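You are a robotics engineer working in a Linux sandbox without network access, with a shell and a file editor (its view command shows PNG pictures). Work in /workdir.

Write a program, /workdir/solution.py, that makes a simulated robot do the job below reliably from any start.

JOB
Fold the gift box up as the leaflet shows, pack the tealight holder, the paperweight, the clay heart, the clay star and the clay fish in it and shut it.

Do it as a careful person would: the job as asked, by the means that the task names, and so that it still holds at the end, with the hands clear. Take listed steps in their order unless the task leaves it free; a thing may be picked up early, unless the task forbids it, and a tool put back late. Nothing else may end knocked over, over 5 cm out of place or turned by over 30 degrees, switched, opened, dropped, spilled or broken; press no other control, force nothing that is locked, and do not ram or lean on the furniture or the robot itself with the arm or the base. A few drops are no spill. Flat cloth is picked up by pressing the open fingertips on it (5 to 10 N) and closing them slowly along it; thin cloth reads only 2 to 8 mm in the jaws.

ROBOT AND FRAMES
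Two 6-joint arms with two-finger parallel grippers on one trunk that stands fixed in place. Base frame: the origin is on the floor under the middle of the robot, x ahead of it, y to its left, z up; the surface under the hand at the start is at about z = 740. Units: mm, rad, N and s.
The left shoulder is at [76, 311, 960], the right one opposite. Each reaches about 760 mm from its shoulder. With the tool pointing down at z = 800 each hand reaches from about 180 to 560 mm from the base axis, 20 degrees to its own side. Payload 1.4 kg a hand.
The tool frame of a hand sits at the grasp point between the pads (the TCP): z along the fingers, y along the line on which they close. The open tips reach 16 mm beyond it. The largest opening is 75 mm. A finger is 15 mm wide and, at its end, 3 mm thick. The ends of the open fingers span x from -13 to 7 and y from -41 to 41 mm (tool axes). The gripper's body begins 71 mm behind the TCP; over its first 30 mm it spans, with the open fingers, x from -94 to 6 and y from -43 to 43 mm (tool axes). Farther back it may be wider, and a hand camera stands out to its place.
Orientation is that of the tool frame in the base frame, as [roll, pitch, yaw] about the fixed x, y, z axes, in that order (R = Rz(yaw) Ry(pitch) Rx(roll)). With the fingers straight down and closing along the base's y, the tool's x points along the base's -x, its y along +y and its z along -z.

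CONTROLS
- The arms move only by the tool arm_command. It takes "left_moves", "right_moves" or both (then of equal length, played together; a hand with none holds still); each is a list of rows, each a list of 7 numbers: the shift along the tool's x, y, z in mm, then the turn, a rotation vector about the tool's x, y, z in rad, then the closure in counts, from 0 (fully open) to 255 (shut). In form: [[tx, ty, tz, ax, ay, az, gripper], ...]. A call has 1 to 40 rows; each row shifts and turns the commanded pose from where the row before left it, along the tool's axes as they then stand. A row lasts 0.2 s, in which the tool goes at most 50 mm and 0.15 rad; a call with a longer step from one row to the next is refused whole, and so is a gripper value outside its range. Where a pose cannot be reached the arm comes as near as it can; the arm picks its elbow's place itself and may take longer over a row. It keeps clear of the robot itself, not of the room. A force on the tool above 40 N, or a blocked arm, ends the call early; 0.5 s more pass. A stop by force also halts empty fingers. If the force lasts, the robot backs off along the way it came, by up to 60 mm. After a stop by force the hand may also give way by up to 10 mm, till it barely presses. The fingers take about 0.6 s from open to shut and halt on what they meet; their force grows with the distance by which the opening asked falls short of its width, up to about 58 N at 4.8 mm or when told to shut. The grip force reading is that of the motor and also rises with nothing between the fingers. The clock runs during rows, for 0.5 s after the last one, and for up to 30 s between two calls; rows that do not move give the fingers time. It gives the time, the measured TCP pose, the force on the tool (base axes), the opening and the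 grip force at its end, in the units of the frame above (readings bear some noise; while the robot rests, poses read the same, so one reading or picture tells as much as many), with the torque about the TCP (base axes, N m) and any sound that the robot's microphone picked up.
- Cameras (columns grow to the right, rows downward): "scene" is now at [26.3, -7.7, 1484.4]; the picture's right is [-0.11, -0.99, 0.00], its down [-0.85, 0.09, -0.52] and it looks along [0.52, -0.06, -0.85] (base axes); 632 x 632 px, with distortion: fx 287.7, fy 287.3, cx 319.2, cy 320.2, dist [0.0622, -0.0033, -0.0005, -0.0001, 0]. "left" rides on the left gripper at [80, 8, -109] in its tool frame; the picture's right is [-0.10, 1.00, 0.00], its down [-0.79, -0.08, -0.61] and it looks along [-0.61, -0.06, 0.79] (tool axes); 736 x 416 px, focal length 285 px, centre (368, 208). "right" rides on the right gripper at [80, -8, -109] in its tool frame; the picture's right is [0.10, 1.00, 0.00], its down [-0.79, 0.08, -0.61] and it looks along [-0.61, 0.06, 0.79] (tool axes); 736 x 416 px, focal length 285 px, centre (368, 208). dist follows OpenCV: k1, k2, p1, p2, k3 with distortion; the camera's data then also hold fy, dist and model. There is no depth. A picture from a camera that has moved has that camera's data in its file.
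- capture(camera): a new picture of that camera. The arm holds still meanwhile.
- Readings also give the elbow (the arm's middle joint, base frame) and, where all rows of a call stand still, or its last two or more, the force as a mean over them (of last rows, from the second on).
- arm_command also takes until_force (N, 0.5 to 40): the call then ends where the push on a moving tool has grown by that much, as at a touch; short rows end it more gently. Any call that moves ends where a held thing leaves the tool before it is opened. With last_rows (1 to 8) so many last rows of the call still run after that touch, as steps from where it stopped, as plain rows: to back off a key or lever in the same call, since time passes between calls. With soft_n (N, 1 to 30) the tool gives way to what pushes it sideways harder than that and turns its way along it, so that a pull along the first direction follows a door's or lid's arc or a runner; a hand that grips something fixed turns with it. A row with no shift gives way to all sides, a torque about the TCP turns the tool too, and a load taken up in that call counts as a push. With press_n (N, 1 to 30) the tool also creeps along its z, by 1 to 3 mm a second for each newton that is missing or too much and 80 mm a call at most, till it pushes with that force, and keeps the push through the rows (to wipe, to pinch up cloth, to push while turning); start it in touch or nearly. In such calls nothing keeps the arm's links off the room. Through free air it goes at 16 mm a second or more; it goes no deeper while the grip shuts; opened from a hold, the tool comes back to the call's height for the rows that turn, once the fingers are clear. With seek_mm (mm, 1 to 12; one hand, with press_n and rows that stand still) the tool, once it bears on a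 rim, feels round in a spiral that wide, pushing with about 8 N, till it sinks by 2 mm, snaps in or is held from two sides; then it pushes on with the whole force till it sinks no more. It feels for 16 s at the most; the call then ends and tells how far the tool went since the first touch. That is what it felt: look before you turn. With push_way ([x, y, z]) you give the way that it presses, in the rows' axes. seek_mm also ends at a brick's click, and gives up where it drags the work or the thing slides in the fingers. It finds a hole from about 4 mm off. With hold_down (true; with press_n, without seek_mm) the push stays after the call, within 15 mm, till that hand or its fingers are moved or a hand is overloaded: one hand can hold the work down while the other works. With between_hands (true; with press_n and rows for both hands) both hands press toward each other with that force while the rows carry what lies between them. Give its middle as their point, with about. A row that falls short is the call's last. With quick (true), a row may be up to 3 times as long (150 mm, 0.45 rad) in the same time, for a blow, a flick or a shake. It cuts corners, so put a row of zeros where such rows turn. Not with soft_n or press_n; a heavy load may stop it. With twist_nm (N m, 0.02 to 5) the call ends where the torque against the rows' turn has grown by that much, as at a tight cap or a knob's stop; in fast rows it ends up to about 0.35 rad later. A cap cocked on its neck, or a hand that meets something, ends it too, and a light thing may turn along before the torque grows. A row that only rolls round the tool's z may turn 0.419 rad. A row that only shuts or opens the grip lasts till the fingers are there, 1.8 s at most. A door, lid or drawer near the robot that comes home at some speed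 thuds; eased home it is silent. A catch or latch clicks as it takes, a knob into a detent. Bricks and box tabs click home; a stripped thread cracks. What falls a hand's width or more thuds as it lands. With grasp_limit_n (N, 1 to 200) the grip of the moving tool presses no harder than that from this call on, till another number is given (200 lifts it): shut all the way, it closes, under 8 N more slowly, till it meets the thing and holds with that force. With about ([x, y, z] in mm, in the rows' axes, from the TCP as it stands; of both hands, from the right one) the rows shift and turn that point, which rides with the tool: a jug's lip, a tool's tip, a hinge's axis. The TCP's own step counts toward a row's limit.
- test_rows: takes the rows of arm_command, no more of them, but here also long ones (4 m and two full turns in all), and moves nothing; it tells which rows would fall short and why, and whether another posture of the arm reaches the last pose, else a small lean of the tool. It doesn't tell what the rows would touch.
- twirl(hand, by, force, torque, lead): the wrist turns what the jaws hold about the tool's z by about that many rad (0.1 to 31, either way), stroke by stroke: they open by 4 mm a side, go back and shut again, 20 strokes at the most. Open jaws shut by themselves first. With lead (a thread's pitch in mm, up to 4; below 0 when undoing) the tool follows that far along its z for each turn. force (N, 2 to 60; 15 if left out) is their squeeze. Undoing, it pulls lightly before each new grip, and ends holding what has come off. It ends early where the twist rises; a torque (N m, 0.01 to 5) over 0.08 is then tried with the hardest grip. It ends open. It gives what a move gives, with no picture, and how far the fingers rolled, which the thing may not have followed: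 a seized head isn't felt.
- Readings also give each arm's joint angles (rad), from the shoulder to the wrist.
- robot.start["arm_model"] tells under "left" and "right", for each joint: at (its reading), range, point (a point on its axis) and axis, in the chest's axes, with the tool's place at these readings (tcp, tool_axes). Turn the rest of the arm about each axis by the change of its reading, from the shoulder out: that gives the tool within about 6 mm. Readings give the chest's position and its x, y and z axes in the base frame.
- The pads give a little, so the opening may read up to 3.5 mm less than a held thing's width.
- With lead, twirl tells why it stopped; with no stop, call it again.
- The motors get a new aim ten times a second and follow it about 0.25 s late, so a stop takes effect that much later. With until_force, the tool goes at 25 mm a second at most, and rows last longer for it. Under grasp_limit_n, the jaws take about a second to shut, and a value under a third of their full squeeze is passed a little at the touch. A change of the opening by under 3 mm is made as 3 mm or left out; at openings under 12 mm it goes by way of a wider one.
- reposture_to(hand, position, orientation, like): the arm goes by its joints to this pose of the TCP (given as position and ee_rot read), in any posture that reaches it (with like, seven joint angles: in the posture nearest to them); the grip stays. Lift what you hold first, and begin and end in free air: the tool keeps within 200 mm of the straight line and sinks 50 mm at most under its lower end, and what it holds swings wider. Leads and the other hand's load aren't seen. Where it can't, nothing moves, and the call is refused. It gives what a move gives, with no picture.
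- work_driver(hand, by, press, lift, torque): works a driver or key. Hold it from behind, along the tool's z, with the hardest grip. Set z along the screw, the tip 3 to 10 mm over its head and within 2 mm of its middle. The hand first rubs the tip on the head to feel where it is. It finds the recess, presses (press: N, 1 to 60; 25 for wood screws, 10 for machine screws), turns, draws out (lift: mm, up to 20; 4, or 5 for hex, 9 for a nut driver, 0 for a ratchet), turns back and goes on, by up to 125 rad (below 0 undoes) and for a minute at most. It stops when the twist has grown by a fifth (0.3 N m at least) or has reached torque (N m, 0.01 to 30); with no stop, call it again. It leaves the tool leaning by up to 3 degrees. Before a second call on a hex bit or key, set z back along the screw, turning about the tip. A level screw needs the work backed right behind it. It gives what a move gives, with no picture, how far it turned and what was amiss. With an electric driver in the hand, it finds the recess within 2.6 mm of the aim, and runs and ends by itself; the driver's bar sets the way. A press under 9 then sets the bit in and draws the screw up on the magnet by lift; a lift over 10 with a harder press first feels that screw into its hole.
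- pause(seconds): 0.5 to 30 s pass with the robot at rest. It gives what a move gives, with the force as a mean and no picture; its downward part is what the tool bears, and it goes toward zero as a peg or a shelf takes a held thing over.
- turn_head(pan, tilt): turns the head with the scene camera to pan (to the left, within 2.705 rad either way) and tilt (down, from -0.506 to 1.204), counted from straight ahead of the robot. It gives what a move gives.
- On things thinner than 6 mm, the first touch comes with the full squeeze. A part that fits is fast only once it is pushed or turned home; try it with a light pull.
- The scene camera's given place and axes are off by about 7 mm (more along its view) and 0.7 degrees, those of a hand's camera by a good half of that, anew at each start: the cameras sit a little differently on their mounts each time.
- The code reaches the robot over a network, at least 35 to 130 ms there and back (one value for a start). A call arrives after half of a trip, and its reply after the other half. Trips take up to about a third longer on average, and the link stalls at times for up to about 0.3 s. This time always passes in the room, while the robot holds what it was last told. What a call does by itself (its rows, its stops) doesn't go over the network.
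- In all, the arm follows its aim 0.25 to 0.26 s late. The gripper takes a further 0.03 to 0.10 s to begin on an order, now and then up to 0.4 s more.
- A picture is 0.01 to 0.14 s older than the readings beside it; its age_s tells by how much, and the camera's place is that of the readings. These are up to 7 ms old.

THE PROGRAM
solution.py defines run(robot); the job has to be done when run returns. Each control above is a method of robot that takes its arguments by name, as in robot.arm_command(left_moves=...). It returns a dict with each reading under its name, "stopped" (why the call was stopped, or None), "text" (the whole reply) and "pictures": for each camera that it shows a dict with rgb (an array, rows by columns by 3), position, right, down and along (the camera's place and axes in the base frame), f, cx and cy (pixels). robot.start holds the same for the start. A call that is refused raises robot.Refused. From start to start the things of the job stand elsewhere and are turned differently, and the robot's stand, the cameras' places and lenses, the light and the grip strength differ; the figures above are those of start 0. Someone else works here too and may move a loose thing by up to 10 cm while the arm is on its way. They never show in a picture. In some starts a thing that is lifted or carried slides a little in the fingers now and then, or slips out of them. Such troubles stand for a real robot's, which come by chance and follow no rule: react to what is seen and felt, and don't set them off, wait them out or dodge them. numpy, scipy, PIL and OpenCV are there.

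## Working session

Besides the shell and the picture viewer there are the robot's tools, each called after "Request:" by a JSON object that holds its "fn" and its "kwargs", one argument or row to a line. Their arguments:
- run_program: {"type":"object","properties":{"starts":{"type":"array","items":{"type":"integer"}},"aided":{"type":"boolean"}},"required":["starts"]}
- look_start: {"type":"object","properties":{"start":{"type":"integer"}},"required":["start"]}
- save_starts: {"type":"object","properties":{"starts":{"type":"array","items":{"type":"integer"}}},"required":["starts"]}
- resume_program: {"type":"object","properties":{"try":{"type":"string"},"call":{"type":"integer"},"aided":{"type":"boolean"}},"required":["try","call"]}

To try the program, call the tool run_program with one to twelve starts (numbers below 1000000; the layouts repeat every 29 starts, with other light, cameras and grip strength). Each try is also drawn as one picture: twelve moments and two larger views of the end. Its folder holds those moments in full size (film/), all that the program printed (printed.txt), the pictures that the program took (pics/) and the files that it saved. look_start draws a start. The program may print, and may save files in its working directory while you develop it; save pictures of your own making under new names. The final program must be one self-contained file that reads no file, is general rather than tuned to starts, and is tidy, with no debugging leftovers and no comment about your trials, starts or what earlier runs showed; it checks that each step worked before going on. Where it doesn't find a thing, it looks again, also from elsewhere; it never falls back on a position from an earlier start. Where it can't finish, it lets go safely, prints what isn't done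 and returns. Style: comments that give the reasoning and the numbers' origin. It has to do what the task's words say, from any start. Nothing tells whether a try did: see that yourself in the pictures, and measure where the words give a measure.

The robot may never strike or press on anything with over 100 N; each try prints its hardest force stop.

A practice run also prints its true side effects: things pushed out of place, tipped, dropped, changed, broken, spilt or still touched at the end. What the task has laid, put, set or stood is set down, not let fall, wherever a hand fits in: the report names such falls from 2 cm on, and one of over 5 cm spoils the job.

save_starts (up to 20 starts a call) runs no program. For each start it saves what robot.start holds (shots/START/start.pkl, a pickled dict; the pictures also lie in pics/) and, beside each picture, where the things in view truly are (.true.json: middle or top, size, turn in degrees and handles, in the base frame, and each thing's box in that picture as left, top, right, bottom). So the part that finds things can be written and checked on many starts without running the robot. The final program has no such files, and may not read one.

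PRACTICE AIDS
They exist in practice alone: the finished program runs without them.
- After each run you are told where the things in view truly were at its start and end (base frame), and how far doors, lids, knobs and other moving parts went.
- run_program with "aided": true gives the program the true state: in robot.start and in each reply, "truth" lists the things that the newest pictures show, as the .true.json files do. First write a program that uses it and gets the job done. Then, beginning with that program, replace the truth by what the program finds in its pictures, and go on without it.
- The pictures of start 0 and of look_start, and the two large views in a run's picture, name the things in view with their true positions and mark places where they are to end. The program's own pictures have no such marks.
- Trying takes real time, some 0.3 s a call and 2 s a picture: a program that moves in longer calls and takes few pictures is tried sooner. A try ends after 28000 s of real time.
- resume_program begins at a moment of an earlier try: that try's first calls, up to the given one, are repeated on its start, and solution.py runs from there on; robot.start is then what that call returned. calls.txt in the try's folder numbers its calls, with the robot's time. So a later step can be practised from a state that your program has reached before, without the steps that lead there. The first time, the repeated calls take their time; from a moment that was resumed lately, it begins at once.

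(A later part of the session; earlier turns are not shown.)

```bash
cd /workdir; cat src/4pack.py; cat src/6lid.py
```

```text
# ------------------------------------------------------------------ the items

# Places on the box's floor. They keep within 79 mm of the middle across, for the lid's wings,
# and leave a lane at the front for the finger that holds the box down.
SLOTS = {"clay fish": (0, -33), "tealight holder": (-51, -42), "paperweight": (50, -42),
         "clay heart": (-50, 30), "clay star": (50, 30)}
GRIP = 20.0          # N; the items weigh about 1 N


def width_of(item, facing, aside=0):
    """The ends (mm from its middle) of what the pads meet of an item when the tool's x has that azimuth."""
    along, across = (item.footprint @ about("z", facing)[:2, :2]).T
    across = across[np.abs(along - np.clip(aside, along.min(), along.max())) < 9]
    return across.min() - 1, across.max() + 1


def fits(x, y, spare=0):
    """Whether points on the box's floor leave room for the lid's wings and for the back ears; and for the flap,
    which comes down at y = 75, though the pictures show the star's tips up to 7 mm short."""
    return np.abs(x).max() < 85 - spare and -78 + spare < y.min() and y.max() < 67 - spare


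def item_balls(item):
    return as_balls(item.middle + np.c_[item.footprint[::9], np.full(len(item.footprint[::9]), 13)], 3)


class Packer(Station):
    def obstacles(self, name=None):
        return np.vstack([self.card_balls(),
                          *(item_balls(item) for other, item in self.items.items() if other != name)])

    def grasps(self, name, arms):
        """Plans to take an item, best first. The jaws hold surest where it is narrowest; the hand leans,
        about the line on which they close, only to reach far."""
        item, plans, obstacles = self.items[name], [], self.obstacles(name)
        ends = {facing: width_of(item, facing) for facing in range(0, 360, 12)}
        narrowest = min(b - a for a, b in ends.values())
        for arm in arms:
            for facing, (a, b) in ends.items():
                for lean in (0, -15, 18, 35, 48) if b - a < min(64, narrowest + 14) else ():
                    axes = about("z", facing) @ stance(0, lean)
                    # The fingers reach 5 mm past the item's middle and keep 3 mm off what it lies on.
                    middle = item.middle + about("z", facing) @ [0, (a + b) / 2, 8.5 + abs(lean) / 16]
                    grasp = Aim(frame(axes, middle - axes @ [0, 0, TIP_Z - 5]), min(OPEN, b - a + 18))
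                    joints, miss = arm.solve(grasp.pose)
                    if miss < .5:
                        balls = arm.balls(joints, grasp.opening)
                        margin = min(self.margin(arm, [grasp, raised(grasp, 50)]), apart(balls, obstacles) + 10)
                        dislike = .8 * max(0, b - a - narrowest - 2) + .2 * abs(lean) + abs(joints[5])
                        plans.append(Plan(margin, min(margin, 18) - dislike, arm, (grasp, b - a)))
        return sorted((plan for plan in plans if plan.margin > 3), key=lambda plan: -plan.score)

    def placing(self, name, plan, place):
        """The best Aim that sets a held item down at a place, turned about the upright; or None."""
        item, arm, (grasp, width), obstacles = self.items[name], plan.arm, plan.parts, self.obstacles(name)
        roll, card, options = arm.solve(grasp.pose)[0][5], self.card_balls(), []
        for degrees in range(0, 360, 10):
            motion = frame(about("z", degrees), place) @ frame(origin=-item.middle)
            aim, body = Aim(motion @ grasp.pose, min(OPEN, width + 9)), item_balls(item)
            body[:, :3] = carry(motion, body[:, :3])
            x, y, _ = carry(inv(self.box), body[:, :3]).T
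            # The fish has to lie along the box, as it is longer than its slot is wide.
            askew = name == "clay fish" and np.ptp(x) > 38
            if apart(body, obstacles) < -3 or self.on_floor(place) and (askew or not fits(x, y, 3)):
                continue
            joints, miss = arm.solve(aim.pose)
            # An item may be brushed, but a back ear that is pushed out would block the back wall.
            hand = arm.balls(joints, aim.opening)
            margin = miss < .5 and min(self.margin(arm, [aim, raised(aim, 60)]),
                                       apart(hand, obstacles) + 8, apart(hand, card))
            if margin > 3:
                options.append((min(margin, 14) - abs(joints[5] - roll) - (name == "clay fish") * np.ptp(x) / 3,
                                degrees, aim))
        return max(options)[2] if options else None

    def slots(self, name):
        """Places in the box: the item's own and, should that be taken, the free ones next to it."""
        others = self.obstacles(name)
        spots = sorted(product(range(-54, 55, 6), range(-42, 37, 6)),
                       key=lambda spot: norm(np.subtract(spot, SLOTS[name])))
        places = [carry(self.box, [*spot, CARD]) for spot in [SLOTS[name]] + spots]
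        reach = 13 if name == "clay fish" else np.sqrt(ITEMS[name][1] / np.pi)
        places = [place for place in places if apart(as_balls([place + 13 * UP], reach), others) > -1]
        return places[:1] + places[4:40:7]

    def free_places(self, name, arm, outline):
        """The best place on the table in easy reach, off the outline and off the other things."""
        others = np.array([item.middle for other, item in self.items.items() if other != name] + [np.zeros(3)])
        places = [np.array([x, y * arm.side, TABLE]) for x in range(270, 560, 15) for y in range(200, 580, 15)]
        places = [place for place in places if self.table.inside(place) > 50 and cdist([place], others).min() > 80
                  and self.table.off_leaflet(as_balls([place], 0)) > 100
                  and cv2.pointPolygonTest(outline, tuple(place[:2]), True) < -75]
        return sorted(places, key=lambda place: norm(place[:2] - [380, 380 * arm.side])
                      + .3 * norm(place - self.items[name].middle))[:1]

    def plan_move(self, name, plans, outline, boxed):
        """One of the grasps and where it leads: into the box if that is asked and can be done, else to a free place."""
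        good = [plan for plan in plans[:12] if plan.score > plans[0].score - 8]
        options = list(product(self.slots(name), good)) if boxed else []
        options += [(place, plan) for plan in plans[:14:2] for place in self.free_places(name, plan.arm, outline)]
        for place, plan in options:
            aim = self.placing(name, plan, place)
            if aim:
                return plan, aim
        raise Trouble(f"there is no way to move the {name}")

    def rake_plans(self, name, past, aside):
        """Plans to hook an item by its far upper edge, `past` that edge and `aside` of its middle.
        A shut hand on its side can lean farther than an open one, and so reaches farther."""
        item, obstacles = self.items[name], self.obstacles(name)
        arm = self.left if item.middle[1] > 0 else self.right
        outward = np.degrees(np.arctan2(*(item.middle - arm.points[0])[1::-1]))
        for swing, facing, lean in product((0, -20, 20), (90, 270), (50, 56, 62, 66)):
            way = about("z", outward + swing)
            back, edge = -way[:, 0], -width_of(item, outward + swing + 90, aside)[0]
            hook = item.middle + way @ [edge + past, aside, ITEMS[name][0] - 6]
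            # The hand rears up as it pulls; its body would otherwise rub on the table and make it hop.
            aims = [Aim(frame(way @ stance(facing, reared - lean), hook + far * back) @ frame(origin=-TIP), 0)
                    for far, reared in ((0, 0), (30, 9), (60, 16), (95, 22))]
            pull = [pushing(aims[0], -1.5 * UP)] + [pushing(aim, 2 * back - 1.5 * UP) for aim in aims[1:]]
            plan = self.rate(arm, [[raised(aims[0], 40), aims[0]], pull], lean / 5 + abs(swing) / 5)
            # An arm that is all but stretched sways, so every other try keeps the elbow more bent.
            if plan.margin > (6 if self.tries[name] % 2 else 2):
                room = apart(as_balls([item.middle + 13 * UP + far * back for far in (40, 60, 85)], 25), obstacles)
                yield plan._replace(score=plan.score + min(0, room, apart(self.swept(arm, aims), obstacles)))

    def rake(self, name):
        """Draws an item nearer that is too far away to be grasped. At the very end of the reach, a corner will do;
        from so far the pictures show an item some mm too large."""
        for past, asides in product((15, 9, 4, 0, -4), ((0,), (-10, 10), (-18, 18))):
            plans = [plan for aside in asides for plan in self.rake_plans(name, past, aside)]
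            if plans:
                break
        else:
            raise Trouble(f"the {name} is out of reach")
        _, _, arm, (near, pull) = max(plans, key=lambda plan: plan.score)
        log("  rake", name, self.items[name].middle, past, asides, carry(near[1].pose, TIP), near[0].pose[:3, 2])  # DEV
        self.travel(arm, near[0])
        # The stretched arm is slow to arrive.
        self.move(arm, near[:1] * 8 + near[1:] * 5, 7)
        note(self, "hooked", arm, near[1])  # DEV
        self.move(arm, pull, 5)
        note(self, "raked", arm, pull[-1])  # DEV
        self.let_go(arm)

    def shift(self, name, outline, boxed=False):
        """Takes an item into the box, or off the outline. The hand's camera checks it from just above."""
        plans = self.grasps(name, self.arms.values())
        self.tries[name] += 1
        # A far item is drawn nearer if its grasp has little room, or has not worked twice.
        far = min(norm((self.items[name].middle - arm.points[0])[:2]) for arm in self.arms.values()) > 580
        if far and (not plans or plans[0].margin < 8 or self.tries[name] % 3 == 0):
            return self.rake(name)
        plan, place = self.plan_move(name, plans, outline, boxed)
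        arm = plan.arm
        for attempt in range(5):
            hover = raised(plan.parts[0], 45)._replace(opening=OPEN)
            self.travel(arm, hover)
            before = self.items[name].middle
            item = self.find(self.view(arm), name, before)
            if item is None:
                raise Trouble(f"the {name} is no longer where it was")
            self.items[name] = item
            plan, place = self.plan_move(name, self.grasps(name, [arm]), outline, boxed)
            log("  item", name, arm.name, item.middle, (item.middle - before), round(len(item.footprint) * 2.25 / ITEMS[name][1], 2), round(plan.parts[1]), round(plan.margin), plan.parts[0].pose[:3, 2], true_item(self, name))  # DEV
            way = inv(hover.pose) @ raised(plan.parts[0], 45).pose
            if norm(way[:3, 3]) < 15 and norm(turn_of(way)) < .5 or attempt > 1 and norm(item.middle - before) < 4:
                break
        grasp, width = plan.parts
        self.travel(arm, raised(grasp, 45))
        self.move(arm, [raised(grasp, 22), grasp], 9)
        self.play({arm: [grasp._replace(opening=0)] * 5}, grasp_limit_n=GRIP)
        log("  held", arm.gap, arm.squeeze, arm.miss(grasp))  # DEV
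        # The fingers may sink into the star's notches, which are 31 mm apart.
        if not (27 if name == "clay star" else width - 14) < arm.gap < min(width + 14, grasp.opening - 2):
            self.move(arm, [grasp] * 4 + [raised(grasp, 45)], 12)
            raise Trouble(f"the jaws did not get the {name}")
        try:
            self.move(arm, raised(grasp, 30)._replace(opening=0), 10, carrying=True)
            for _ in range(3):
                self.bring(arm, place)
                if not (boxed and self.box_moved()):
                    break
                self.travel(arm, Aim(self.rest(arm), 0), loaded=True)
                self.parked.add(arm)
                self.look()
                self.items[name] = item
                place = self.plan_move(name, [plan], self.outline(self.box), boxed)[1]
            self.set_down(arm, name, place)
        except Trouble:
            # An item that is still held goes back to where it was, so that it does not fall.
            if arm.opening == 0 and arm.gap > 10:
                self.bring(arm, grasp)
                self.set_down(arm, name, grasp)
            raise

    def bring(self, arm, place):
        self.travel(arm, raised(place, 62 if self.on_floor(place.pose[:3, 3]) else 30)._replace(opening=0), loaded=True)
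        if arm.gap < 10:
            raise Trouble("the item has slipped out of the jaws")

    def set_down(self, arm, name, place):
        """A light push makes sure that the item stands before the jaws open. A hand that ends too high
        has come down on a neighbour, and tries again where there is more room."""
        obstacles, ways = self.obstacles(name), [3.5 * about("z", degrees)[:, 0] for degrees in range(0, 360, 30)]
        for retries in (3, 2, 1, 0):
            down = pushing(place._replace(opening=0), -2 * UP)
            self.move(arm, [raised(down, 24), down], 8, carrying=True)
            log("  down", arm.gap, arm.miss(place))  # DEV
            if arm.miss(place)[2] > -9 or not retries:
                break
            balls = np.vstack([self.swept(arm, [place]), as_balls([carry(place.pose, TIP)], arm.gap / 2)])
            way = max(ways, key=lambda way: apart(balls + [*way, 0], obstacles))
            place = Aim(frame(origin=way) @ place.pose, place.opening)
        place = place._replace(opening=min(OPEN, arm.gap + 11))
        self.move(arm, [place] * 5 + [raised(place, 25), raised(place, 60)], 12)

    def search(self, name):
        """Looks for an item that the scene camera does not show, with the hands' cameras."""
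        for arm in (self.right, self.left):
            for x, y in ((330, 440), (450, 420), (480, 200), (330, 180), (400, 0)):
                aim = Aim(frame(stance(180, -15), [x, y * arm.side, TABLE + 170]), OPEN)
                if self.margin(arm, [aim]) > 3:
                    self.travel(arm, aim)
                    item = self.find(self.view(arm), name)
                    if item:
                        self.items[name] = item
                        return
            self.park(arm)
        raise Trouble(f"the {name} is not in sight")

    def outline(self, *poses):
        """The part of the table that the blank covers at these poses."""
        return cv2.convexHull(np.vstack([carry(pose, rims(self.angles))[:, :2] for pose in poses]).astype(np.float32))

    def clear_table(self, *poses):
        """Moves the items away that lie within a finger's room of the blank at these poses."""
        for _ in range(9):
            outline = self.outline(self.box, *poses)
            near = [name for name, item in self.items.items()
                    if cv2.pointPolygonTest(outline, tuple(item.middle[:2]), True) > -52
                    and not self.on_floor(item.middle)]
            if not near:
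                return
            self.attempt(lambda: self.shift(near[0], outline))
        raise Trouble("the items could not be got out of the way")

    def attempt(self, action, guesses=({},)):
        """Does something and looks at what came of it."""
        self.safely(action)
        self.safely(self.park)
        self.regain()
        self.look(guesses)

    def packed(self, name):
        return name in self.items and fits(*carry(inv(self.box), item_balls(self.items[name])[:, :3]).T[:2])

    def pack(self, name):
        def action():
            if name not in self.items:
                self.search(name)
            if not self.packed(name):
                self.shift(name, self.outline(self.box), boxed=True)

        for _ in range(11):
            if self.packed(name):
                return
            self.attempt(action)
        # One that lies a little near a wall and cannot be taken again is left for the lid to nudge.
        if not (name in self.items and self.on_floor(self.items[name].middle)):
            raise Trouble(f"the {name} is not in the box")

    def check_packing(self):
        """Packing one item may have shoved another against a wall, or out at the open back."""
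        for name in ITEMS:
            if name in self.items:
                self.pack(name)


# -------------------------------------------------------------------- the lid

class Job(Folder):
    def touch(self, axes, place, force=(0, 0, 0), opening=0.0):
        """The Aim that has the point between the fingertips at a place."""
        return pushing(Aim(self.box @ frame(axes, place - axes @ TIP), opening), self.box[:3, :3] @ force)

    def lid_push(self, first, last):
        """Aims that come from behind and push the lid on; the angles are those of back wall and lid together."""
        axes, lid = stance(180, -15, -40), min(self.angles["lid"], first)

        def aim(total, off=0):
            back = min(total - lid, 90)
            if total < 58:
                # The lid still overhangs, so its end rides on the finger's side.
                point, _, inward = underside("lid", LID, back=back, lid=total - back)
                point, reach = point + 24 * axes[:, 2] - 6 * axes[:, 1], LID
            else:
                # The fingertip moves toward the crease to leave the lid's end to the other hand.
                reach = np.interp(total, [95, 125], [140, 100])
                point, _, inward = underside("lid", reach, back=back, lid=total - back)
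                point = point - 1.5 * inward
            return self.touch(axes, point - off * FRONT, (off == 0) * MOMENT / reach * inward)

        totals = np.linspace(first, last, int((last - first) / 9) + 2)
        return [aim(first, 60), aim(first, 25)], [aim(total) for total in totals]

    def wall_hold(self):
        """The left hand's Aims above and on the front wall's top, where it holds the box down clear of the items."""
        axes, top = stance(180, 0, 45), np.array([0, 80.5, 54])
        return [self.touch(axes, top + 12 * UP), self.touch(axes, top, -14 * UP)]

    def back_plans(self):
        """The jaws take the flap flat and hoist the lid by it; then the fingertips can push from behind."""
        def aim(back, flap, opening, off=0):
            point, onward, inward = underside("flap", 20, back=back, flap=flap)
            axes = about("x", 90 - back - max(flap, 60)) @ stance(180, -25)
            return self.touch(axes, point + CARD / 2 * inward + off * onward, opening=opening)

        rest = self.angles["flap"]
        take = [aim(0, rest, 50, 45), aim(0, rest, 50), aim(0, rest, 25)] + [aim(0, 60, 0)] * 4
        hoist = [aim(back, 60, 0) for back in np.linspace(6, 50, 8)]
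        drop = [aim(24, 60, 0), aim(24, 60, 50), aim(24, 60, 50), aim(24, 60, 50, 45)]
        near, push = self.lid_push(max(17, self.angles["back"] + self.angles["lid"]), 108)
        leave = [Aim(aim.pose, 0) for aim in sum(self.lid_push(55, 108), [])[::-1]]
        plan = self.rate(self.right, [near] * int(self.angles["back"] > 12) + [take, hoist, drop, near, push, leave])
        # Once the lid is up, the box cannot be slid any more; so there has to be room to shut it, too.
        yield plan._replace(margin=min(plan.margin, self.rate(self.right, self.lid_push(108, 140)).margin,
                                       self.choose(self.tuck_plans)[0]))

    def raise_back(self, _):
        arm, holder, (*_, take, hoist, drop, near, push, leave) = self.begin(self.back_plans)
        above, hold = self.wall_hold()
        self.travel(holder, above)
        self.press(holder, hold)
        if self.angles["back"] <= 12:
            self.move(arm, take[1:], 12, grasp_limit_n=30)
            self.move(arm, hoist, 12)
            self.wait(3)
            self.move(arm, drop, 14)
            self.angles.update(back=14, lid=4)
            self.travel(arm, near[0])
        self.move(arm, near[1:], 14)
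        self.move(arm, push, 10)
        self.wait(3)
        note(self, "pushed", arm, push[-1])  # DEV
        self.move(arm, leave, 20)
        self.angles.update(back=42, lid=6)
        self.let_go(holder)

    def straddle(self, lean, lid, flap, off=0.0):
        """The Aim that has one fingertip on the flap, with the push that both creases take, and the
        other just over the lid, so that the lid cannot slip up and away. The first fingertip starts
        near the flap's edge, for it slides toward the crease as the flap bends; its pad gives by 2 mm."""
        reach = np.interp(flap, [55, 90], [35, 27])
        upper, _, down = underside("lid", LID - 20, back=90, lid=lid)
        lower, onward, inward = underside("flap", reach, back=90, lid=lid, flap=flap)
        upper, lower = upper - np.interp(flap, [50, 90], [9, 4]) * down, lower + 2 * inward
        axes = stance(180, 0, np.degrees(np.arctan2(upper[2] - lower[2], lower[1] - upper[1]))) @ about("y", lean)
        push = MOMENT / reach * np.clip((flap - 45) / 70, 0, 1)
        drag = (.7 * MOMENT - push * (reach + LID * np.cos(np.radians(flap)))) / (LID * np.sin(np.radians(flap)))
        return self.put(axes, lower - off * axes[:, 2], norm(lower - upper),
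                        FRONT, (off == 0) * (push * inward + drag * onward))

    def tuck_plans(self):
        """The left hand's part in shutting the lid. The flap's edge comes level with the front wall when the lid
        is at 74 degrees, and clears it when bent by 97. It is bent a little farther only, to keep the spring
        that holds the lid shut."""
        flap, bend = np.clip(self.angles["flap"], 40, 70), 106
        # High up, the hand reaches far only with its wrist leaning toward the robot.
        for lean in (0, -12, -24):
            hold, hover = self.wall_hold(), self.straddle(lean, 49, flap, 25)
            rise = [self.touch(stance(180, 0, 45), [0, 125, 74]),
                    self.touch(stance(180, lean, 25), [0, 140, 174], opening=hover.opening), hover]
            meet = [self.straddle(lean, 49, flap), self.straddle(lean, 57, flap + 8)]
            tuck = [self.straddle(lean, lid, angle) for lid, angle in (
                (61, max(64, flap + 14)), (63, 79), (65, 90), (67, bend - 3),
                (70, bend), (73, bend), (76, bend), (79, bend - 2))]

            def flush(lid, lean_y):
                """The hand turns about its fingertip on the lid until the other one clears the front wall."""
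                point = underside("lid", LID - 20, back=90, lid=lid)[0]
                return self.put(stance(180, 0, lean_y) @ about("y", lean), point, tuck[-1].opening, -FRONT, -3 * UP)

            home = [flush(*row) for row in ((80, 45), (80, 20), (81, -8), (86, -8), (90, -8))]
            yield self.rate(self.left, [hold, rise[:2], rise[2:], meet, tuck, home], abs(lean) / 3)

    def shut_lid(self):
        """The right hand pushes the lid over while the left holds the front wall. The left then takes the lid
        over by its flap, and the right backs the box up while the flap is bent in behind the front wall."""
        left, right = self.left, self.right
        hold, rise, hover, meet, tuck, home = self.choose(self.tuck_plans)[1][0].parts
        near, push = self.lid_push(max(50, self.angles["back"] + self.angles["lid"]), 140)
        self.travel_together({left: hold[0], right: near[0]})
        self.check_box()
        self.press(left, hold[1])
        self.move(right, near[1:], 14)
        self.move(right, push, 10)
        note(self, "pushed", right, push[-1])  # DEV
        self.move(left, [raised(hold[1], 5)] + rise + hover, 16)
        self.move(left, meet, 7)
        note(self, "met", left, meet[-1])  # DEV
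        planned, behind, wall = self.box, stance(180, -15, -40), np.array([0, -90, 47.])
        backing = self.touch(behind, wall)
        way = [self.touch(behind, np.array(place)) for place in ([0, -60, 135.], [0, -115, 90.], wall - 25 * FRONT)]
        self.move(right, way + [pushing(backing, 1.5 * self.box[:3, 1])], 14)

        def backed(aim, step):
            """The right hand meets the left one's push, and tells where the box has got to."""
            push = max(1, -aim.push[:3] @ self.box[:3, 1])
            self.play({left: self.track(left, aim, step),
                       right: self.track(right, pushing(backing, push * self.box[:3, 1]), step)})
            self.box = self.box @ frame(origin=(carry(inv(self.box) @ right.pose, TIP)[1] - wall[1]) * FRONT)

        def followed(aim, inward=0):
            return aim._replace(pose=self.box @ frame(origin=-inward * FRONT) @ inv(planned) @ aim.pose)

        extra, inward = np.zeros(3), 0
        for aim in tuck:
            while True:
                backed(pushing(followed(aim, inward), extra), 4)
                extra = np.clip(left.make_up(extra, followed(aim, inward), 20, np.diag([0, 1, 1])),
                                [0, -6, -2], [0, 3, 2])
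                note(self, "tuck", left, followed(aim, inward), extra)  # DEV
                if left.miss(aim)[2] > -5:
                    break
                # The hand does not sink: the flap's edge stands on the front wall, and is pushed on until it drops in.
                inward += 1.5
                if inward > 15:
                    raise Trouble("the flap does not go in")
        backed(followed(home[0]), 6)
        note(self, "home", left, followed(home[0]))  # DEV
        self.move(left, [followed(aim) for aim in home[1:-1]], 5)
        note(self, "home", left, followed(home[-2]))  # DEV
        self.press_home(followed(home[-1]))
        self.move(right, self.touch(behind, wall + [0, -25, 20]), 10)
        self.let_go(left)

    def press_home(self, flush):
        """The wings and the flap rub, so the push grows until the lid is level with the walls."""
        for force in (0, 2, 4, 6, 8, 11):
            self.move(self.left, [pushing(flush, -force * UP)] * 3, 5)
            note(self, "home", self.left, flush)  # DEV
            if self.left.miss(flush)[2] > -1:
                break
        self.wait(3)
        self.angles.update(back=88, lid=92, flap=88)

    def press_lid(self):
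        flush = self.choose(self.tuck_plans)[1][0].parts[-1][-1]
        self.travel(self.left, raised(flush, 60))
        self.check_box()
        self.move(self.left, Aim(flush.pose), 6)
        self.press_home(flush)
        self.let_go(self.left)

    def shut(self):
        def total():
            return self.angles["back"] + self.angles["lid"]

        def action(_):
            if total() > 160:
                self.press_lid()
            elif self.angles["lid"] < 40:
                self.shut_lid()
            else:
                raise Trouble("the lid has sprung open")

        def level(_):
            return self.angles["back"] > 80 and total() > 177.5 and self.misfit < .015

        stages = ((0, 0), (14, 4), (28, 5), (40, 7), (6, 32), (48, 20),
                  (48, 34), (48, 52), (70, 55), (85, 65), (88, 78))
        ajar = [{"back": back, "lid": lid, "flap": flap} for back, lid in stages for flap in (20, 55)]
        self.achieve("fold the back wall up", lambda _: self.angles["back"] > 25, self.raise_back, ajar[:12])
        self.achieve("shut the lid", level, action, ajar[6:] + [{"back": 88, "lid": 92, "flap": 88}])

    def steps(self):
        """The leaflet's steps in their order. Its last two bring the lid over the box and shut it,
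        so the items go in before them."""
        steps = [("find the blank", self.survey)]
        steps += [(f"find the {arm.name} arm's errors", partial(self.calibrate, arm)) for arm in self.arms.values()]
        steps += [("look at the blank", self.look), ("slide the blank into reach", self.centre)]
        steps += [(f"fold the {name} up", partial(self.fold_up, name, 150, 76)) for name in ("near side", "far side")]
        steps += [(f"fold the {side} {end} ear in", partial(self.fold_ear, f"{side} {end} ear"))
                  for end in ("front", "back") for side in ("near", "far")]
        steps += [("roll the front wall", self.fold_front)]
        # The wings lean in, so that they find their way; the flap stays springy, so that it holds the lid shut.
        steps += [(f"fold the {name} up", partial(self.fold_up, name, angle, enough))
                  for name, angle, enough in (("far wing", 158, 88), ("near wing", 158, 86), ("flap", 95, 35))]
        steps += [(f"pack the {name}", partial(self.pack, name)) for name in ITEMS]
        return steps + [("check the packing", self.check_packing), ("shut the box", self.shut)]
```

```bash
cd /workdir; cat src/5fold.py; cat src/mk.sh; cat dev/x5.py; cat dev/s
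```

```text
# ------------------------------------------------------------------ the folds

# A crease that has given takes about this moment (N mm) to fold on, and springs back to
# six tenths of the angle at which it was held. So a wall that is to stand goes to 150 degrees.
MOMENT = 190.0
HOLD = 21.0          # N on the card; with the joints' friction, much more would read as an overload
MIDWAY = 10.0        # the y at which both hands reach their ears
FRONT = np.array([0, 1.0, 0])
LID = -LID_END - TOP_Y


def hold_for(name):
    """Where (best first) and with what force the other hand holds the card while a panel is pushed inward:
    in line with that push, lest the box spin, and a little against it."""
    out = PANELS[name].out
    if "wing" in name:
        along = (-250, -265, -280) if name == "near wing" else (-195, -170)
        spots = [(-out[0] * x, y) for y in along for x in (15, 35, 50)]
    elif "side" in name:
        spots = [(-out[0] * x, y) for y in (-25, -55) for x in (25, 45, 65)]
    else:
        spots = [(x, -160 if name == "flap" else -45) for x in (0, -30, 30)]
    return spots, HOLD * (.28 * out - UP)


def landing(aim):
    """Aims that touch down before they press; a hand that arrives with its full push would strike."""
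    return [aim._replace(push=aim.push * newtons / norm(aim.push[:3])) for newtons in (0, 0, .7, 1.5, 3)] + [aim]


class Folder(Packer):
    def press_plan(self, arm, spots, force, beside, poses=(), folds={}):
        """A Plan to press the card down at one of the spots (best first) with the shut fingers,
        in the stance that keeps farthest from the other hand's Aims `beside`;
        also once the box has slid to `poses` or has those `folds`."""
        things, best = np.vstack([self.obstacles(), self.card_balls(folds)]), Plan(-99, -99, arm, None)
        others, commands = (self.swept(self.other(arm), beside, commanded) for commanded in (False, True))
        for (rank, spot), facing, (lean_x, lean_y) in product(enumerate(spots), (180, 150, 210, 120, 240), (
                (0, 10), (0, 25), (0, 35), (-18, 20), (18, 20), (-15, 33), (-30, 10))):
            aim = self.put(stance(facing, lean_x, lean_y * arm.side), np.r_[spot, CARD], force=force)
            joints = arm.solve(aim.pose)[0]
            aim = arm.lasting(aim, joints)
            aims = [aim] + [self.slid(aim, pose) for pose in poses]
            wound, balls = arm.wound(joints, aim.push), arm.balls(joints, 0)
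            # A wrist that is wound up far makes the fingertip wander, and takes from the push.
            dislike = 25 * np.abs(wound - joints)[3:].sum() + 30 * (1 - norm(aim.push[:3]) / norm(force)) + rank
            # The robot keeps its own arms apart by their commands, which lead the hands.
            margin = min(30, apart(balls, others), apart(arm.balls(joints, 0, aim.push), commands) - 8,
                         3 * apart(balls, things), 3 * (balls[:, 2] - balls[:, 3] - TABLE + 10).min(),
                         *(3 * self.table.inside(carry(a.pose, TIP)) - 20 for a in aims))
            if margin - dislike > best.score:
                margin = min(margin, 2 * self.margin(arm, aims))
                best = max(best, Plan(margin, margin - dislike, arm, aim), key=lambda plan: plan.score)
        return best

    def slid(self, aim, pose):
        motion = pose @ inv(self.box)
        return Aim(motion @ aim.pose, aim.opening, (aim.push.reshape(2, 3) @ motion[:3, :3].T).ravel())

    def press(self, arm, aim):
        self.move(arm, landing(aim), 9)

    def slide(self, goal):
        """Slides the blank to a pose. The fingertips grip the card only a little better than the table does,
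        so they turn it only when they press far apart: on its very ends, as long as those lie flat."""
        self.clear_table(goal)
        start, holds = self.box, {}
        for arm, end, flat, folded in ((self.right, "flap", -320, -235), (self.left, "top", 168, 30)):
            y = folded if self.bend_of(end) + self.angles[PANELS[end].parent] > 6 else flat
            margin, _, _, holds[arm] = self.press_plan(arm, [(x, y) for x in (0, -30, 30, 60)],
                                                       -12 * UP, list(holds.values()), [goal])
            if margin < 2:
                raise Trouble(f"the {arm.name} hand has no room to slide the box")
        self.travel_together({arm: raised(aim, 10) for arm, aim in holds.items()})
        self.check_box()
        self.play({arm: self.track(arm, landing(aim), 9) for arm, aim in holds.items()})
        ways = {arm: self.slid(aim, goal).pose[:3, 3] - aim.pose[:3, 3] for arm, aim in holds.items()}
        # The table's friction takes about 5 N of each hand.
        pulls = {arm: way * min(1 / 3, 5 / (norm(way) + 1e-9)) for arm, way in ways.items()}
        shares = np.linspace(0, 1, int(max(map(norm, ways.values())) / 7) + 3)
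        tracks = {arm: [pushing(self.slid(aim, between(start, goal, share)), pulls[arm]) for share in shares]
                  for arm, aim in holds.items()}
        self.play({arm: track + [arm.lasting(track[-1])] for arm, track in tracks.items()})
        holds, self.box = {arm: self.slid(aim, goal) for arm, aim in holds.items()}, goal
        for _ in range(3):
            pulls = {arm: arm.make_up(pulls[arm], aim, 8, np.diag([1, 1, 0])) for arm, aim in holds.items()}
            self.play({arm: self.track(arm, pushing(aim, pulls[arm]), 5) for arm, aim in holds.items()})
        self.play({arm: self.track(arm, Aim(arm.pose, 0, aim.push), 9) for arm, aim in holds.items()})
        for arm in holds:
            self.let_go(arm)

    def choose(self, planner, spots=(), force=-HOLD * UP, folds={}):
        """The planner's best Plan, and the Plan by which the other hand presses on one of the spots meanwhile."""
        plans = [max(planner(), key=lambda plan: plan.score - 100 * (plan.margin < 3))]
        if spots and plans[0].margin >= 3:
            _, _, arm, parts = plans[0]
            plans.append(self.press_plan(self.other(arm), spots, force, sum(parts, []), folds=folds))
        return min(plan.margin for plan in plans), plans

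    def place_for(self, places, *task):
        """The first of the places (x, y) at which a task has 11 mm to spare, or else the best; and its margin."""
        here, options = self.box, [(-99, 0, self.box)]
        for x, y in places:
            self.box = on_table(x, y, 0)
            if self.table.inside([x, y]) > 45 \
                    and self.table.off_leaflet(as_balls(carry(self.box, rims(self.angles)), 0)) > 3:
                options.append((self.choose(*task)[0], -len(options), self.box))
                if options[-1][0] >= 11:
                    break
        self.box = here
        return max(options)[::-2]

    def centre(self):
        """Slides the blank square and midway between the arms. It lies as near as its near side allows,
        because its far side is at the end of their reach."""
        goal = self.place_for([(x, MIDWAY) for x in range(367, 500, 5)], lambda: self.pinch_plans("near side"))[0]
        for _ in range(3):
            if np.abs(carry(inv(goal) @ self.box, OUTLINE) - OUTLINE).max() < 10:
                return
            self.attempt(lambda: self.slide(goal))

    def begin(self, *task):
        """Brings the working hand to the start of a task, and has the other hand hold the card down.
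        Where the hands have little room, the box is first slid to a better place."""
        for slides in range(4):
            self.clear_table()
            margin, (plan, *holds) = self.choose(*task)
            log("  plan", plan.arm.name, round(plan.margin, 1), round(plan.score, 1), plan.parts[0][0].pose[:3, 2], *[(round(h.margin), h.parts and carry(inv(self.box) @ h.parts.pose, TIP)) for h in holds])  # DEV
            if margin >= (7 if slides < 2 else 3) or slides == 3:
                break
            goal, better = self.place_for([(self.box[0, 3] + way * dx, MIDWAY + dy) for dy in (0, -35, 35)
                                           for dx in (0, 12, 24, 36, 50, 65, 80) for way in (-1, 1)][1:], *task)
            if better < max(3, margin + 3):
                break
            self.attempt(lambda: self.slide(goal))
        if margin < 3:
            raise Trouble("the hands have no room for the next fold")
        self.travel_together({plan.arm: plan.parts[0][0], **{hold.arm: raised(hold.parts, 10) for hold in holds}})
        self.check_box()
        for hold in holds:
            self.press(hold.arm, hold.parts)
            note(self, "hold", hold.arm, hold.parts, hold.arm.force)  # DEV
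        return plan.arm, self.other(plan.arm), plan.parts

    # A flat panel offers nothing to get under. One fingertip slides along the table up to its edge, the other
    # comes down inside its crease, and the hand nips and tips over that one. This leaves the edge some mm up.

    def pinch_plans(self, name, bias=0):
        """The hand first tips toward the nipping finger, by more than the 3 degrees that the card's thickness makes.
        `bias` adds to the tilts, for a hand that is truly a little askew."""
        hinge, out = PANELS[name].hinge * [1, 1, 0], PANELS[name].out
        spindle, inset, dip = np.cross(out, UP), 11, -7
        # The wall top and the inner wall are pinched together; they share the bend, so they tip farther.
        length, top = (INNER_EDGE - TOP_Y, 30) if name == "top" else (length_of(name), 20)
        # The jaws close only so far that a standing finger that slides stays at the crease.
        nip, shut = length + inset, length - 1
        if "side" in name:
            arm = self.left
            stances = [(along, stance(90, 0, lean), (abs(lean - 10) + along / 4) / 4)
                       for lean, along in ((10, 20), (0, 45), (10, 45), (20, 65), (30, 65), (-15, 45), (-25, 45))]
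        elif name == "near wing":
            arm, stances = self.left, [(along, stance(90, 0, lean), (lean - 20 + along / 3) / 4)
                                       for lean in (20, 26, 32) for along in (0, 25)]
        elif name == "far wing":
            arm, stances = self.right, [(0, stance(270, 0, lean), abs(lean + 10) / 4) for lean in (-10, 0, -20, 15)]
        else:
            arm = self.left if name == "top" else self.right
            stances = [(-20 * (name == "top"), stance(180, lean), abs(lean) / 4) for lean in (0, -12, 12)]
        for along, axes, dislike in stances:
            anchor = hinge + along * np.abs(spindle) - inset * out + CARD * UP

            def aim(tilt, press, push, opening=nip, off=0):
                """The arm pushes inward, as the standing finger alone would not hold against the nip."""
                tipped = turn(np.radians(tilt + bias) * spindle) @ axes
                if tilt < -3:
                    return self.put(tipped, anchor + (nip + off) * out - CARD * UP, nip, out, -press * UP - push * out)
                return self.put(tipped, anchor, nip, -out, -press * UP - push * out)._replace(opening=opening)

            meet = [aim(dip, press, push, off=9) for press, push in ((0, 0), (2, 0))] \
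                + [aim(dip, press, push) for press, push in ((2, 3), (2, 8), (9, 3))]
            stand = [aim(dip, 8, 5.5), aim(dip, 7, 8), aim(-2.9, 7, 9),
                     aim(-2, 10, 9.5), aim(-1.5, 13, 10), aim(-1, 16, 10)]
            tip = [aim(tilt, 16, 10, shut) for tilt in [-1, -.5, 0, 1, *np.linspace(2.5, top, 11)] + [top] * 13]
            leave = [aim(top, 15, 6, OPEN), aim(top, 13, 2, OPEN), aim(top, 10, 0, OPEN),
                     aim(.7 * top, 6, 0, OPEN), aim(top / 2, 3, 0, OPEN)]
            plan = self.rate(arm, [[raised(meet[0], 14)] + meet, stand + tip, leave], dislike)
            # The standing finger needs the table under it.
            yield plan._replace(margin=min(plan.margin, self.table.inside(carry(self.box, anchor)) - 5))

    def pinch(self, name, bias):
        arm, holder, (meet, nip, leave) = self.begin(lambda: self.pinch_plans(name, bias), *hold_for(name))
        self.move(arm, meet[1:], 5)
        note(self, "met", arm, meet[-1], tilt=True)  # DEV
        # The crease sets while it is held. A call may end on this push only where the arm is stiff enough.
        if np.allclose(arm.lasting(nip[-1]).push, nip[-1].push):
            self.play({arm: nip[:-9]}, grasp_limit_n=9)
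            self.wait(6 if name == "top" else 3)
            note(self, "waited", arm, nip[-1], tilt=True)  # DEV
            nip = []
        self.play({arm: nip + leave}, grasp_limit_n=9)
        self.let_go(arm)
        self.let_go(holder)

    def arc_plans(self, name, angle):
        """A finger's flat inner face gets under the raised edge and folds the panel over.
        The finger must not overhang the panel, or it would press the edge down."""
        panel, length = PANELS[name], length_of(name)
        # A low edge over the table's rim reads too high, and a finger that starts low finds a higher one as well.
        out, rest = panel.out, self.angles[name] if self.angles[name] > 45 else np.clip(self.angles[name], 8, 13)
        # A side takes more at the end, where its ears meet the walls.
        forces = [6, 5, 4.3, 4.3, 6, 7] if "side" in name else [5.5, 4.5, 3.8, 3.9, 4, 4]
        if "side" in name:
            arm, hinge = self.left, panel.hinge + [0, 20, 0]
            stances = [(stance(90, outward * out[0], lean), abs(outward - 4) / 3 + abs(lean - 22) / 3)
                       for outward in (4, 0, 10) for lean in (22, 12, 30)]
        elif "wing" in name:
            arm, hinge = self.left if name == "near wing" else self.right, panel.hinge + [0, 15, 0]
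            stances = [(stance(180 - 90 * arm.side, outward * out[0], lean * arm.side),
                        (15 - outward) / 4 + abs(lean - 26) / 3)
                       for outward in (15, 9, 4) for lean in (29, 22, 12)]
        else:
            arm, hinge = self.right, panel.hinge
            stances = [(stance(180, lean_x, -5), abs(lean_x) / 3) for lean_x in (0, -15, 12)]
        for axes, dislike in stances:
            def aim(x, z, opening, push=(0, 0, 0)):
                return self.put(axes, hinge + x * out + z * UP, opening, out, push)

            lift, fold, radius = [aim(length + 7, 25, OPEN), aim(length + 7, 0, OPEN)], [], length - 13
            bite = min(length * np.sin(np.radians(rest)), 11)
            lift.append(aim(length * np.cos(np.radians(rest)), 0, OPEN, -3 * out))
            for a in np.radians(np.arange(rest, 42, 5)):
                lift.append(aim(length * np.cos(a), length * np.sin(a) - bite, OPEN, -7 * out))
            for a in np.arange(angle, max(44, rest), -3)[::-1]:
                c, s = np.cos(np.radians(a)), np.sin(np.radians(a))
                force = np.interp(a, [50, 75, 90, 130, 140, 150], forces) * np.clip((a - rest) / 35, .2, 1)
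                opening = np.interp(a, [40, 80], [OPEN, 34])
                if a < 90:
                    fold.append(aim(length * c + s, length * s - 14, opening, force * (.5 * c * UP - out)))
< truncated lines 241-281 >
...p to 3 degrees, and a finger needs 6;
        more under the wall top and the near wing, where it has to lean."""
        guesses = [dict.fromkeys(("top", "inner") if name == "top" else (name,), angle)
                   for angle in (0, 4, 8, 16, 26, 40)]
        if self.bend_of(name) > 17:
            return
        for attempt, bias in enumerate((0, -1.5, 1.5, -3, 0, -1.5, 1.5)):
            self.attempt(lambda: self.pinch(name, bias), guesses)
            if self.bend_of(name) > {"top": 8, "near wing": max(12 - attempt, 8)}.get(name, 6):
                return
        raise Trouble(f"the edge of the {name} does not come up")

    def achieve(self, goal, done, action, guesses, edge=None):
        """Repeats an action until the picture shows its goal."""
        for attempt in range(5):
            if edge:
                self.lift_edge(edge)
            self.attempt(lambda: action(attempt), guesses)
            if done(attempt):
                return
        raise Trouble(f"could not {goal}")

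    def fold_up(self, name, angle, enough):
        """Folds a side, a wing or the flap. A crease sets further the longer it is held."""
        self.achieve(f"fold the {name} up", lambda attempt: self.angles[name] > enough - 2 * attempt,
                     lambda attempt: self.arc(name, angle, (14 if "side" in name else 5) + 4 * attempt),
                     [{name: a} for a in range(0, 111, 5)], name)

    def ear_plans(self, arm, ear, angle):
        """The jaws take an ear flat and the hand rolls about its crease."""
        panel, rest, start = PANELS[ear], self.angles[PANELS[ear].parent], self.angles[ear]
        upright = panel_pose(ear, {ear: 0, panel.parent: 90})[:3, :3]
        for facing, lean in ((0, 22), (0, 10), (180, 0), (180, -15)):
            grip = stance(90 * panel.out[1] + facing, 0, lean * panel.out[1])

            def aim(a, opening, side=85, twist=None):
                turned = panel_pose(ear, {ear: a if twist is None else twist, panel.parent: 85})
                axes = turned[:3, :3] @ upright.T @ grip
                tip = carry(panel_pose(ear, {ear: a, panel.parent: side}),
                            panel.hinge + 38 * panel.out + 2 * PANELS[panel.parent].out)
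                return Aim(self.box @ frame(axes, tip - axes @ TIP), opening)

            # Coming in already turned ahead saves the wrist some of its roll.
            for ahead in (0, 15, 30):
                astride = aim(start, 50, rest, start + ahead)
                take = [raised(astride, 45), astride,
                        aim(start, 25, (rest + 85) / 2, start + ahead), aim(start + ahead, 0)]
                roll = [aim(a, 0) for a in np.linspace(start + ahead, angle, 13)]
                leave = [aim(a, 0) for a in np.linspace(angle, 90, 4)] \
                    + [aim(88, 30), aim(88, 30, rest), raised(aim(88, 30, rest), 45)]
                yield self.rate(arm, [take, roll, leave], .15 * ahead)

    def fold_ear(self, ear):
        """An ear that stays out would stand edge-on against its wall as that rises."""
        front = "front" in ear

        def action(attempt):
            arm, holder, (take, roll, leave) = self.begin(
                lambda: self.ear_plans(self.left if front else self.right, ear, 148 + 4 * attempt if front else 162),
                [(0, -200), (0, -160)] if front else [(0, 112), (0, 70)])
            self.move(arm, take[1:] + take[-1:] * 4, 12, grasp_limit_n=30)
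            self.move(arm, roll, 10)
            self.wait(5 + 3 * attempt)
            note(self, "dwelt", arm, roll[-1])  # DEV
            self.move(arm, leave, 12)
            self.let_go(holder)

        side = PANELS[ear].parent
        self.achieve(f"fold the {ear} in",
                     lambda attempt: self.angles[ear] > (68 if front else 76) - 2 * attempt, action,
                     [{ear: a, side: self.angles[side]} for a in range(-15, 111, 5)])

    # The double front wall: its top crease is folded over while the wall still lies flat, the wall is
    # hoisted by the inner wall that then stands, and one hand rolls both in until the tabs click.

    @staticmethod
    def inner_wall(angle, reach):
        return underside("inner", reach, -5, top=angle - min(angle / 2, 8), inner=min(angle / 2, 8))

    def prise_plans(self):
        """Of two creases so close together, one takes all the bend. A push along the card favours the inner one,
        so a slanting finger gets under the edge and lifts it squarely."""
        length, finger = length_of("inner"), about("x", -45)[:, 2]
        for lean_x in (0, -12, 12):
            def aim(place, push=(0, 0, 0)):
                return self.put(stance(180, 0, 45) @ about("y", lean_x), place, 28, FRONT, push)

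            foot, lift = np.array([-5, INNER_EDGE, 2]), []
            # A slanting finger that is pressed on the table jams, so it is pressed only under a low edge.
            down = np.interp(self.bend_of("top"), [9, 14], [-2.5, -.5]) * UP
            under = [aim(foot + 10 * FRONT + 25 * UP), aim(foot + 8 * FRONT), aim(foot + 8 * FRONT, down),
                     aim(foot - 10 * FRONT, down - 2 * FRONT), aim(foot - 12 * FRONT, -2 * FRONT)]
            for angle in (22, 30, 38, 46, 56, 66, 76):
                # The edge rides on the finger's face until the card is as steep as that.
                point, onward, inward = self.inner_wall(angle, length)
                lift.append(aim(point - 16 * (finger if angle < 45 else onward),
                                MOMENT / 45 * min(1, (angle - 10) / 20) * inward))
            leave = [aim(self.inner_wall(angle, length - 16)[0]) for angle in (76, 55, 35)]
            yield self.rate(self.left, [under, lift, leave + [Aim(leave[-1].pose @ frame(origin=[0, 0, -35]), 28)]],
                            abs(lean_x) / 3)

    def prise_top(self):
        arm, holder, (under, lift, leave) = self.begin(self.prise_plans, [(x, 108) for x in (-15, -5, -25)])
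        self.move(arm, under[1:], 3)
        note(self, "under", arm, under[-1])  # DEV
        self.steer(arm, lift, 3, self.box[:3, 0])
        self.wait(3)
        self.move(arm, leave, 14)
        self.let_go(holder)

    def crease_plans(self):
        length, rest = length_of("inner"), self.bend_of("top")
        for lean_x in (0, -15, 12):
            def aim(place, push=(0, 0, 0)):
                return self.put(stance(180, lean_x, 28), place + TIP_THICK * FRONT, force=push)

            fold, finger = [], about("x", -19)[:, 2]      # the finger's face is 9 degrees steeper than the hand
            for angle in np.linspace(min(rest, 50), 155, 9):
                point, onward, inward = self.inner_wall(angle, length)
                # While the card overhangs, a level push leaves the front wall lying.
                way = inward if angle > 90 else unit(inward - FRONT)
                fold.append(aim(point - 15 * (finger if angle < 71 else onward),
                                MOMENT / (length - 15 * (angle > 71)) * np.clip((angle - rest) / 35, 0, 1) * way))
            behind = Aim(frame(origin=12 * self.box[:3, 1]) @ fold[0].pose, 0)
            leave = [aim(self.inner_wall(a, length - 15)[0]) for a in np.linspace(155, 70, 4)] \
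                + [aim(self.inner_wall(70, length + 25)[0] + 5 * FRONT)]
            yield self.rate(self.left, [[raised(behind, 30), behind], fold, leave], abs(lean_x) / 3)

    def crease_top(self):
        arm, holder, (behind, fold, leave) = self.begin(self.crease_plans, *hold_for("top"))
        self.move(arm, behind[1], 12)
        self.steer(arm, fold, 3.5, self.box[:3, 0])
        self.wait(4)
        note(self, "dwelt", arm, fold[-1])  # DEV
        self.move(arm, leave, 14)
        self.let_go(holder)

    def hoist_plans(self):
        for lean_x in (0, -15, 12):
            def aim(front, slope, opening, push=0):
                pose = panel_pose("inner", {"front": front, "top": slope - front - 10, "inner": 10})
                axes = about("x", slope - 90) @ stance(180, lean_x)
                tip = carry(pose, [-6, INNER_EDGE - 24, CARD / 2])
                inward = self.box[:3, :3] @ underside("front", 0, front=front)[2]
                return Aim(self.box @ frame(axes, tip - axes @ TIP), opening, np.r_[push * inward, 0, 0, 0])

            take = [raised(aim(0, 90, 60), 40), aim(0, 90, 60), aim(0, 90, 30)] + [aim(0, 90, 0)] * 4
            hoist = [aim(a, 90 + .6 * a, 0, 3.5) for a in np.linspace(8, 46, 5)]
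            drop = [aim(25, 115, 0), aim(25, 115, 40), aim(25, 115, 40), raised(aim(25, 115, 40), 40)]
            yield self.rate(self.left, [take, hoist, drop], abs(lean_x) / 3)

    def hoist_front(self):
        arm, holder, (take, hoist, drop) = self.begin(self.hoist_plans, *hold_for("top"))
        self.move(arm, take[1:], 12, grasp_limit_n=30)
        self.move(arm, hoist, 8)
        self.wait(5)
        note(self, "dwelt", arm, hoist[-1])  # DEV
        self.move(arm, drop, 12)
        self.let_go(holder)

    def roll_plans(self):
        def aim(y, z, lean, opening, push=(0, 0, 0), press=0):
            """The outer fingertip at (y, z) pushes the wall; the inner one presses the inner wall down."""
            axes = stance(180, 0, lean)
            aim = self.put(axes, np.array([-6, y, z]), opening, FRONT, push)
            return aim._replace(push=aim.push + self.put(axes, 0, opening, -FRONT, -press * UP).push)

        rise = []
        for angle in (30, 45, 62, 76, 88):
            # The wall's edge first rides on the finger's face; from 62 degrees on the fingertip pushes.
            reach = 51 if angle < 62 else 35
            point, _, inward = underside("front", reach, front=angle)
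            point = point - (angle < 62) * 16 * about("x", -28)[:, 2]
            rise.append(aim(point[1], point[2], 28, OPEN, np.interp(angle, [30, 55], [60, 170]) / reach * inward))
        # The jaws close over the inner wall's end, come upright and go down; low down they snap the tabs home.
        roll = [aim(88, z, lean, opening, -push * FRONT, press) for z, lean, opening, push, press in (
            (36, 40, OPEN, 4, 0), (36, 40, 48, 4, 0), (36, 30, 48, 3.5, 1), (36, 21, 48, 2, 4), (36, 11, 44, 1, 5.5),
            (32, 2, 42, 1.5, 5), (25, 0, 38, 1, 7), (16, 0, 33, 1, 7), (6, 0, 33, 1, 6), (6, 0, 33, 2, 2))]
        snap = [aim(88, 7, 0, max(gap, 10), -2 * FRONT)._replace(opening=gap)
                for gap in (28, 24, 20, 16, 12, 8, 0, 0) for _ in range(3)]
        leave = [raised(Aim(snap[-1].pose, opening), height) for opening, height in ((35, 30), (60, 80))]
        if self.angles["front"] > 76:
            yield self.rate(self.left, [[raised(roll[4], 45), roll[4]], [], roll[5:], snap, leave])
        else:
            yield self.rate(self.left, [[aim(165, 70, 28, OPEN), aim(148, 7, 28, OPEN)], rise, roll, snap, leave])

    def roll_front(self):
        arm, holder, (under, rise, roll, snap, leave) = self.begin(self.roll_plans, *hold_for("top"))
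        self.move(arm, under[1:], 14)
        self.steer(arm, rise, 2.5, self.box[:3, 0])
        self.steer(arm, roll, 4, self.box[:3, 0], 5)
        self.clicked = False
        for press in (2, 4, 6):
            self.move(arm, snap, 5, grasp_limit_n=200)
            note(self, "snap", arm, snap[-1])  # DEV
            # A hard grip holds the tabs up over their slots. In a light one they sink in, helped by the pads.
            self.move(arm, [pushing(snap[-1], -press * UP)] * 6, 5, grasp_limit_n=6)
            self.wait(2)
            note(self, "sunk", arm, snap[-1])  # DEV
            self.move(arm, [Aim(snap[-1].pose, 30)] * 8, 12, grasp_limit_n=200)
            note(self, "opened", arm, snap[-1])  # DEV
            if self.clicked:
                break
        self.move(arm, leave, 12)
        self.let_go(holder)

    def fold_front(self):
        def latched():
            """Tabs that stand beside their slots look the same; only their click tells."""
            return self.clicked and self.angles["front"] > 76 and self.bend_of("top") > 135

        loose = [{"front": front, "top": top, "inner": inner}
                 for front in (0, 12, 24, 36, 50, 62) for top in (0, 20, 35, 50, 65, 80, 95)
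                 for inner in (10, 45)[:1 + (top > 60)]] + [{"front": 89.5, "top": 88, "inner": 91}]
        for _ in range(10):
            bent = self.bend_of("top")
            if bent < 28:
                self.lift_edge("top")
            self.attempt(self.prise_top if bent < 28 else self.crease_top if bent < 70
                         else self.hoist_front if self.angles["front"] < 13 else self.roll_front, loose)
            if latched():
                # The tabs square the box up.
                self.angles.update({name: 89.6 for name in PANELS if "side" in name or "front" in name},
                                   top=88, inner=91)
                return
        raise Trouble("the front wall's tabs do not click home")
#!/bin/bash
# mk.sh [UPTO [RUN INDEX]]  dev build (EXP=file appends an experiment);   mk.sh final  -> clean solution.py
cd /workdir/src
if [ "$1" = final ]; then cat [1-7]*.py | grep -v '# DEV' > ../solution.py; exit; fi
{ cat [1-6]*.py dev.py; echo "UPTO = ${1:-None}"; [ -n "$2" ] && echo "FROM = ('$2', $3)" || echo "FROM = None"; [ -n "$EXP" ] && cat ../$EXP; } > ../solution.py
exit 0
def run(robot):
    j = Job(Counting(robot)); j.survey(); j.calibrate(j.left); j.calibrate(j.right)
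#!/usr/bin/env python
"""s RUN: one summary per start"""
import sys, glob, re
for d in sorted(glob.glob(f'/workdir/runs/{sys.argv[1]}*'), key=lambda d: int(d.split('start')[1])):
    try: L = open(d + '/out.txt').read().split('\n')
    except OSError: print(d, 'no log'); continue
    out, step, looks, times = [], None, {}, ''
    for l in L:
        m = re.match(r'== (\d+) .*call (\d+), (\d+) s, real (\d+), near (-?\d+)', l)
        if m:
            if int(m[5]) < 0: out.append(f'{step}:near{m[5]}')
            step = int(m[1]); looks[step] = 0; times = f'{m[3]}s/{m[4]}r'
        elif l.startswith(' look'):
            looks[step] += 1
            e = re.search(r'err \[ *(-?[\d.]+) +(-?[\d.]+) *\] (-?[\d.]+)', l)
            if e and (max(abs(float(e[1])), abs(float(e[2]))) > 3 or abs(float(e[3])) > 2.5): out.append(f'{step}:err{e[1]},{e[2]},{e[3]}')
        elif l.startswith('TROUBLE'): out.append(f'{step}:T[{l[8:48]}]')
        elif '!! miss' in l: out.append(f'{step}:miss')
        elif 'thud' in l: out.append(f'{step}:thud')
        elif 'left the tool' in l: out.append(f'{step}:left')
        elif l.startswith('== '): out.append(l[3:130])
    o = []
    for x in out:
        if o and o[-1][0] == x: o[-1][1] += 1
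        else: o.append([x, 1])
    usual = {3: 1, 4: 1, 5: 2, 6: 2, 11: 5, 12: 2, 13: 2, 14: 2, 20: 2}
    print(d.split('_')[-1], times, 'looks', ' '.join(f'{k}:{v}' for k, v in looks.items() if k > 2 and v != usual.get(k, 1)), '|', ' '.join(x + (f'x{n}' if n > 1 else '') for x, n in o[:14] + o[14:][-1:]))
```

```bash
cd /workdir; grep -l "no longer" runs/0[7-9]*/out.txt | head -30; grep -h "no longer" runs/*/out.txt | sort | uniq -c; cat tmp/ed.py
```

```text
runs/070_start4/out.txt
runs/085_start363/out.txt
      6 TROUBLE the box is no longer where it was
      3 TROUBLE the clay star is no longer where it was

def sub(f,a,b,c=1):
    f='/workdir/src/'+f; s=open(f).read(); assert a in s,(f,a[:60]); open(f,'w').write(s.replace(a,b) if c==0 else s.replace(a,b,c))
def span(f,a,b,new):
    f='/workdir/src/'+f; s=open(f).read(); i=s.index(a); k=s.index(b,i) if b else len(s); open(f,'w').write(s[:i]+new+s[k:])
```

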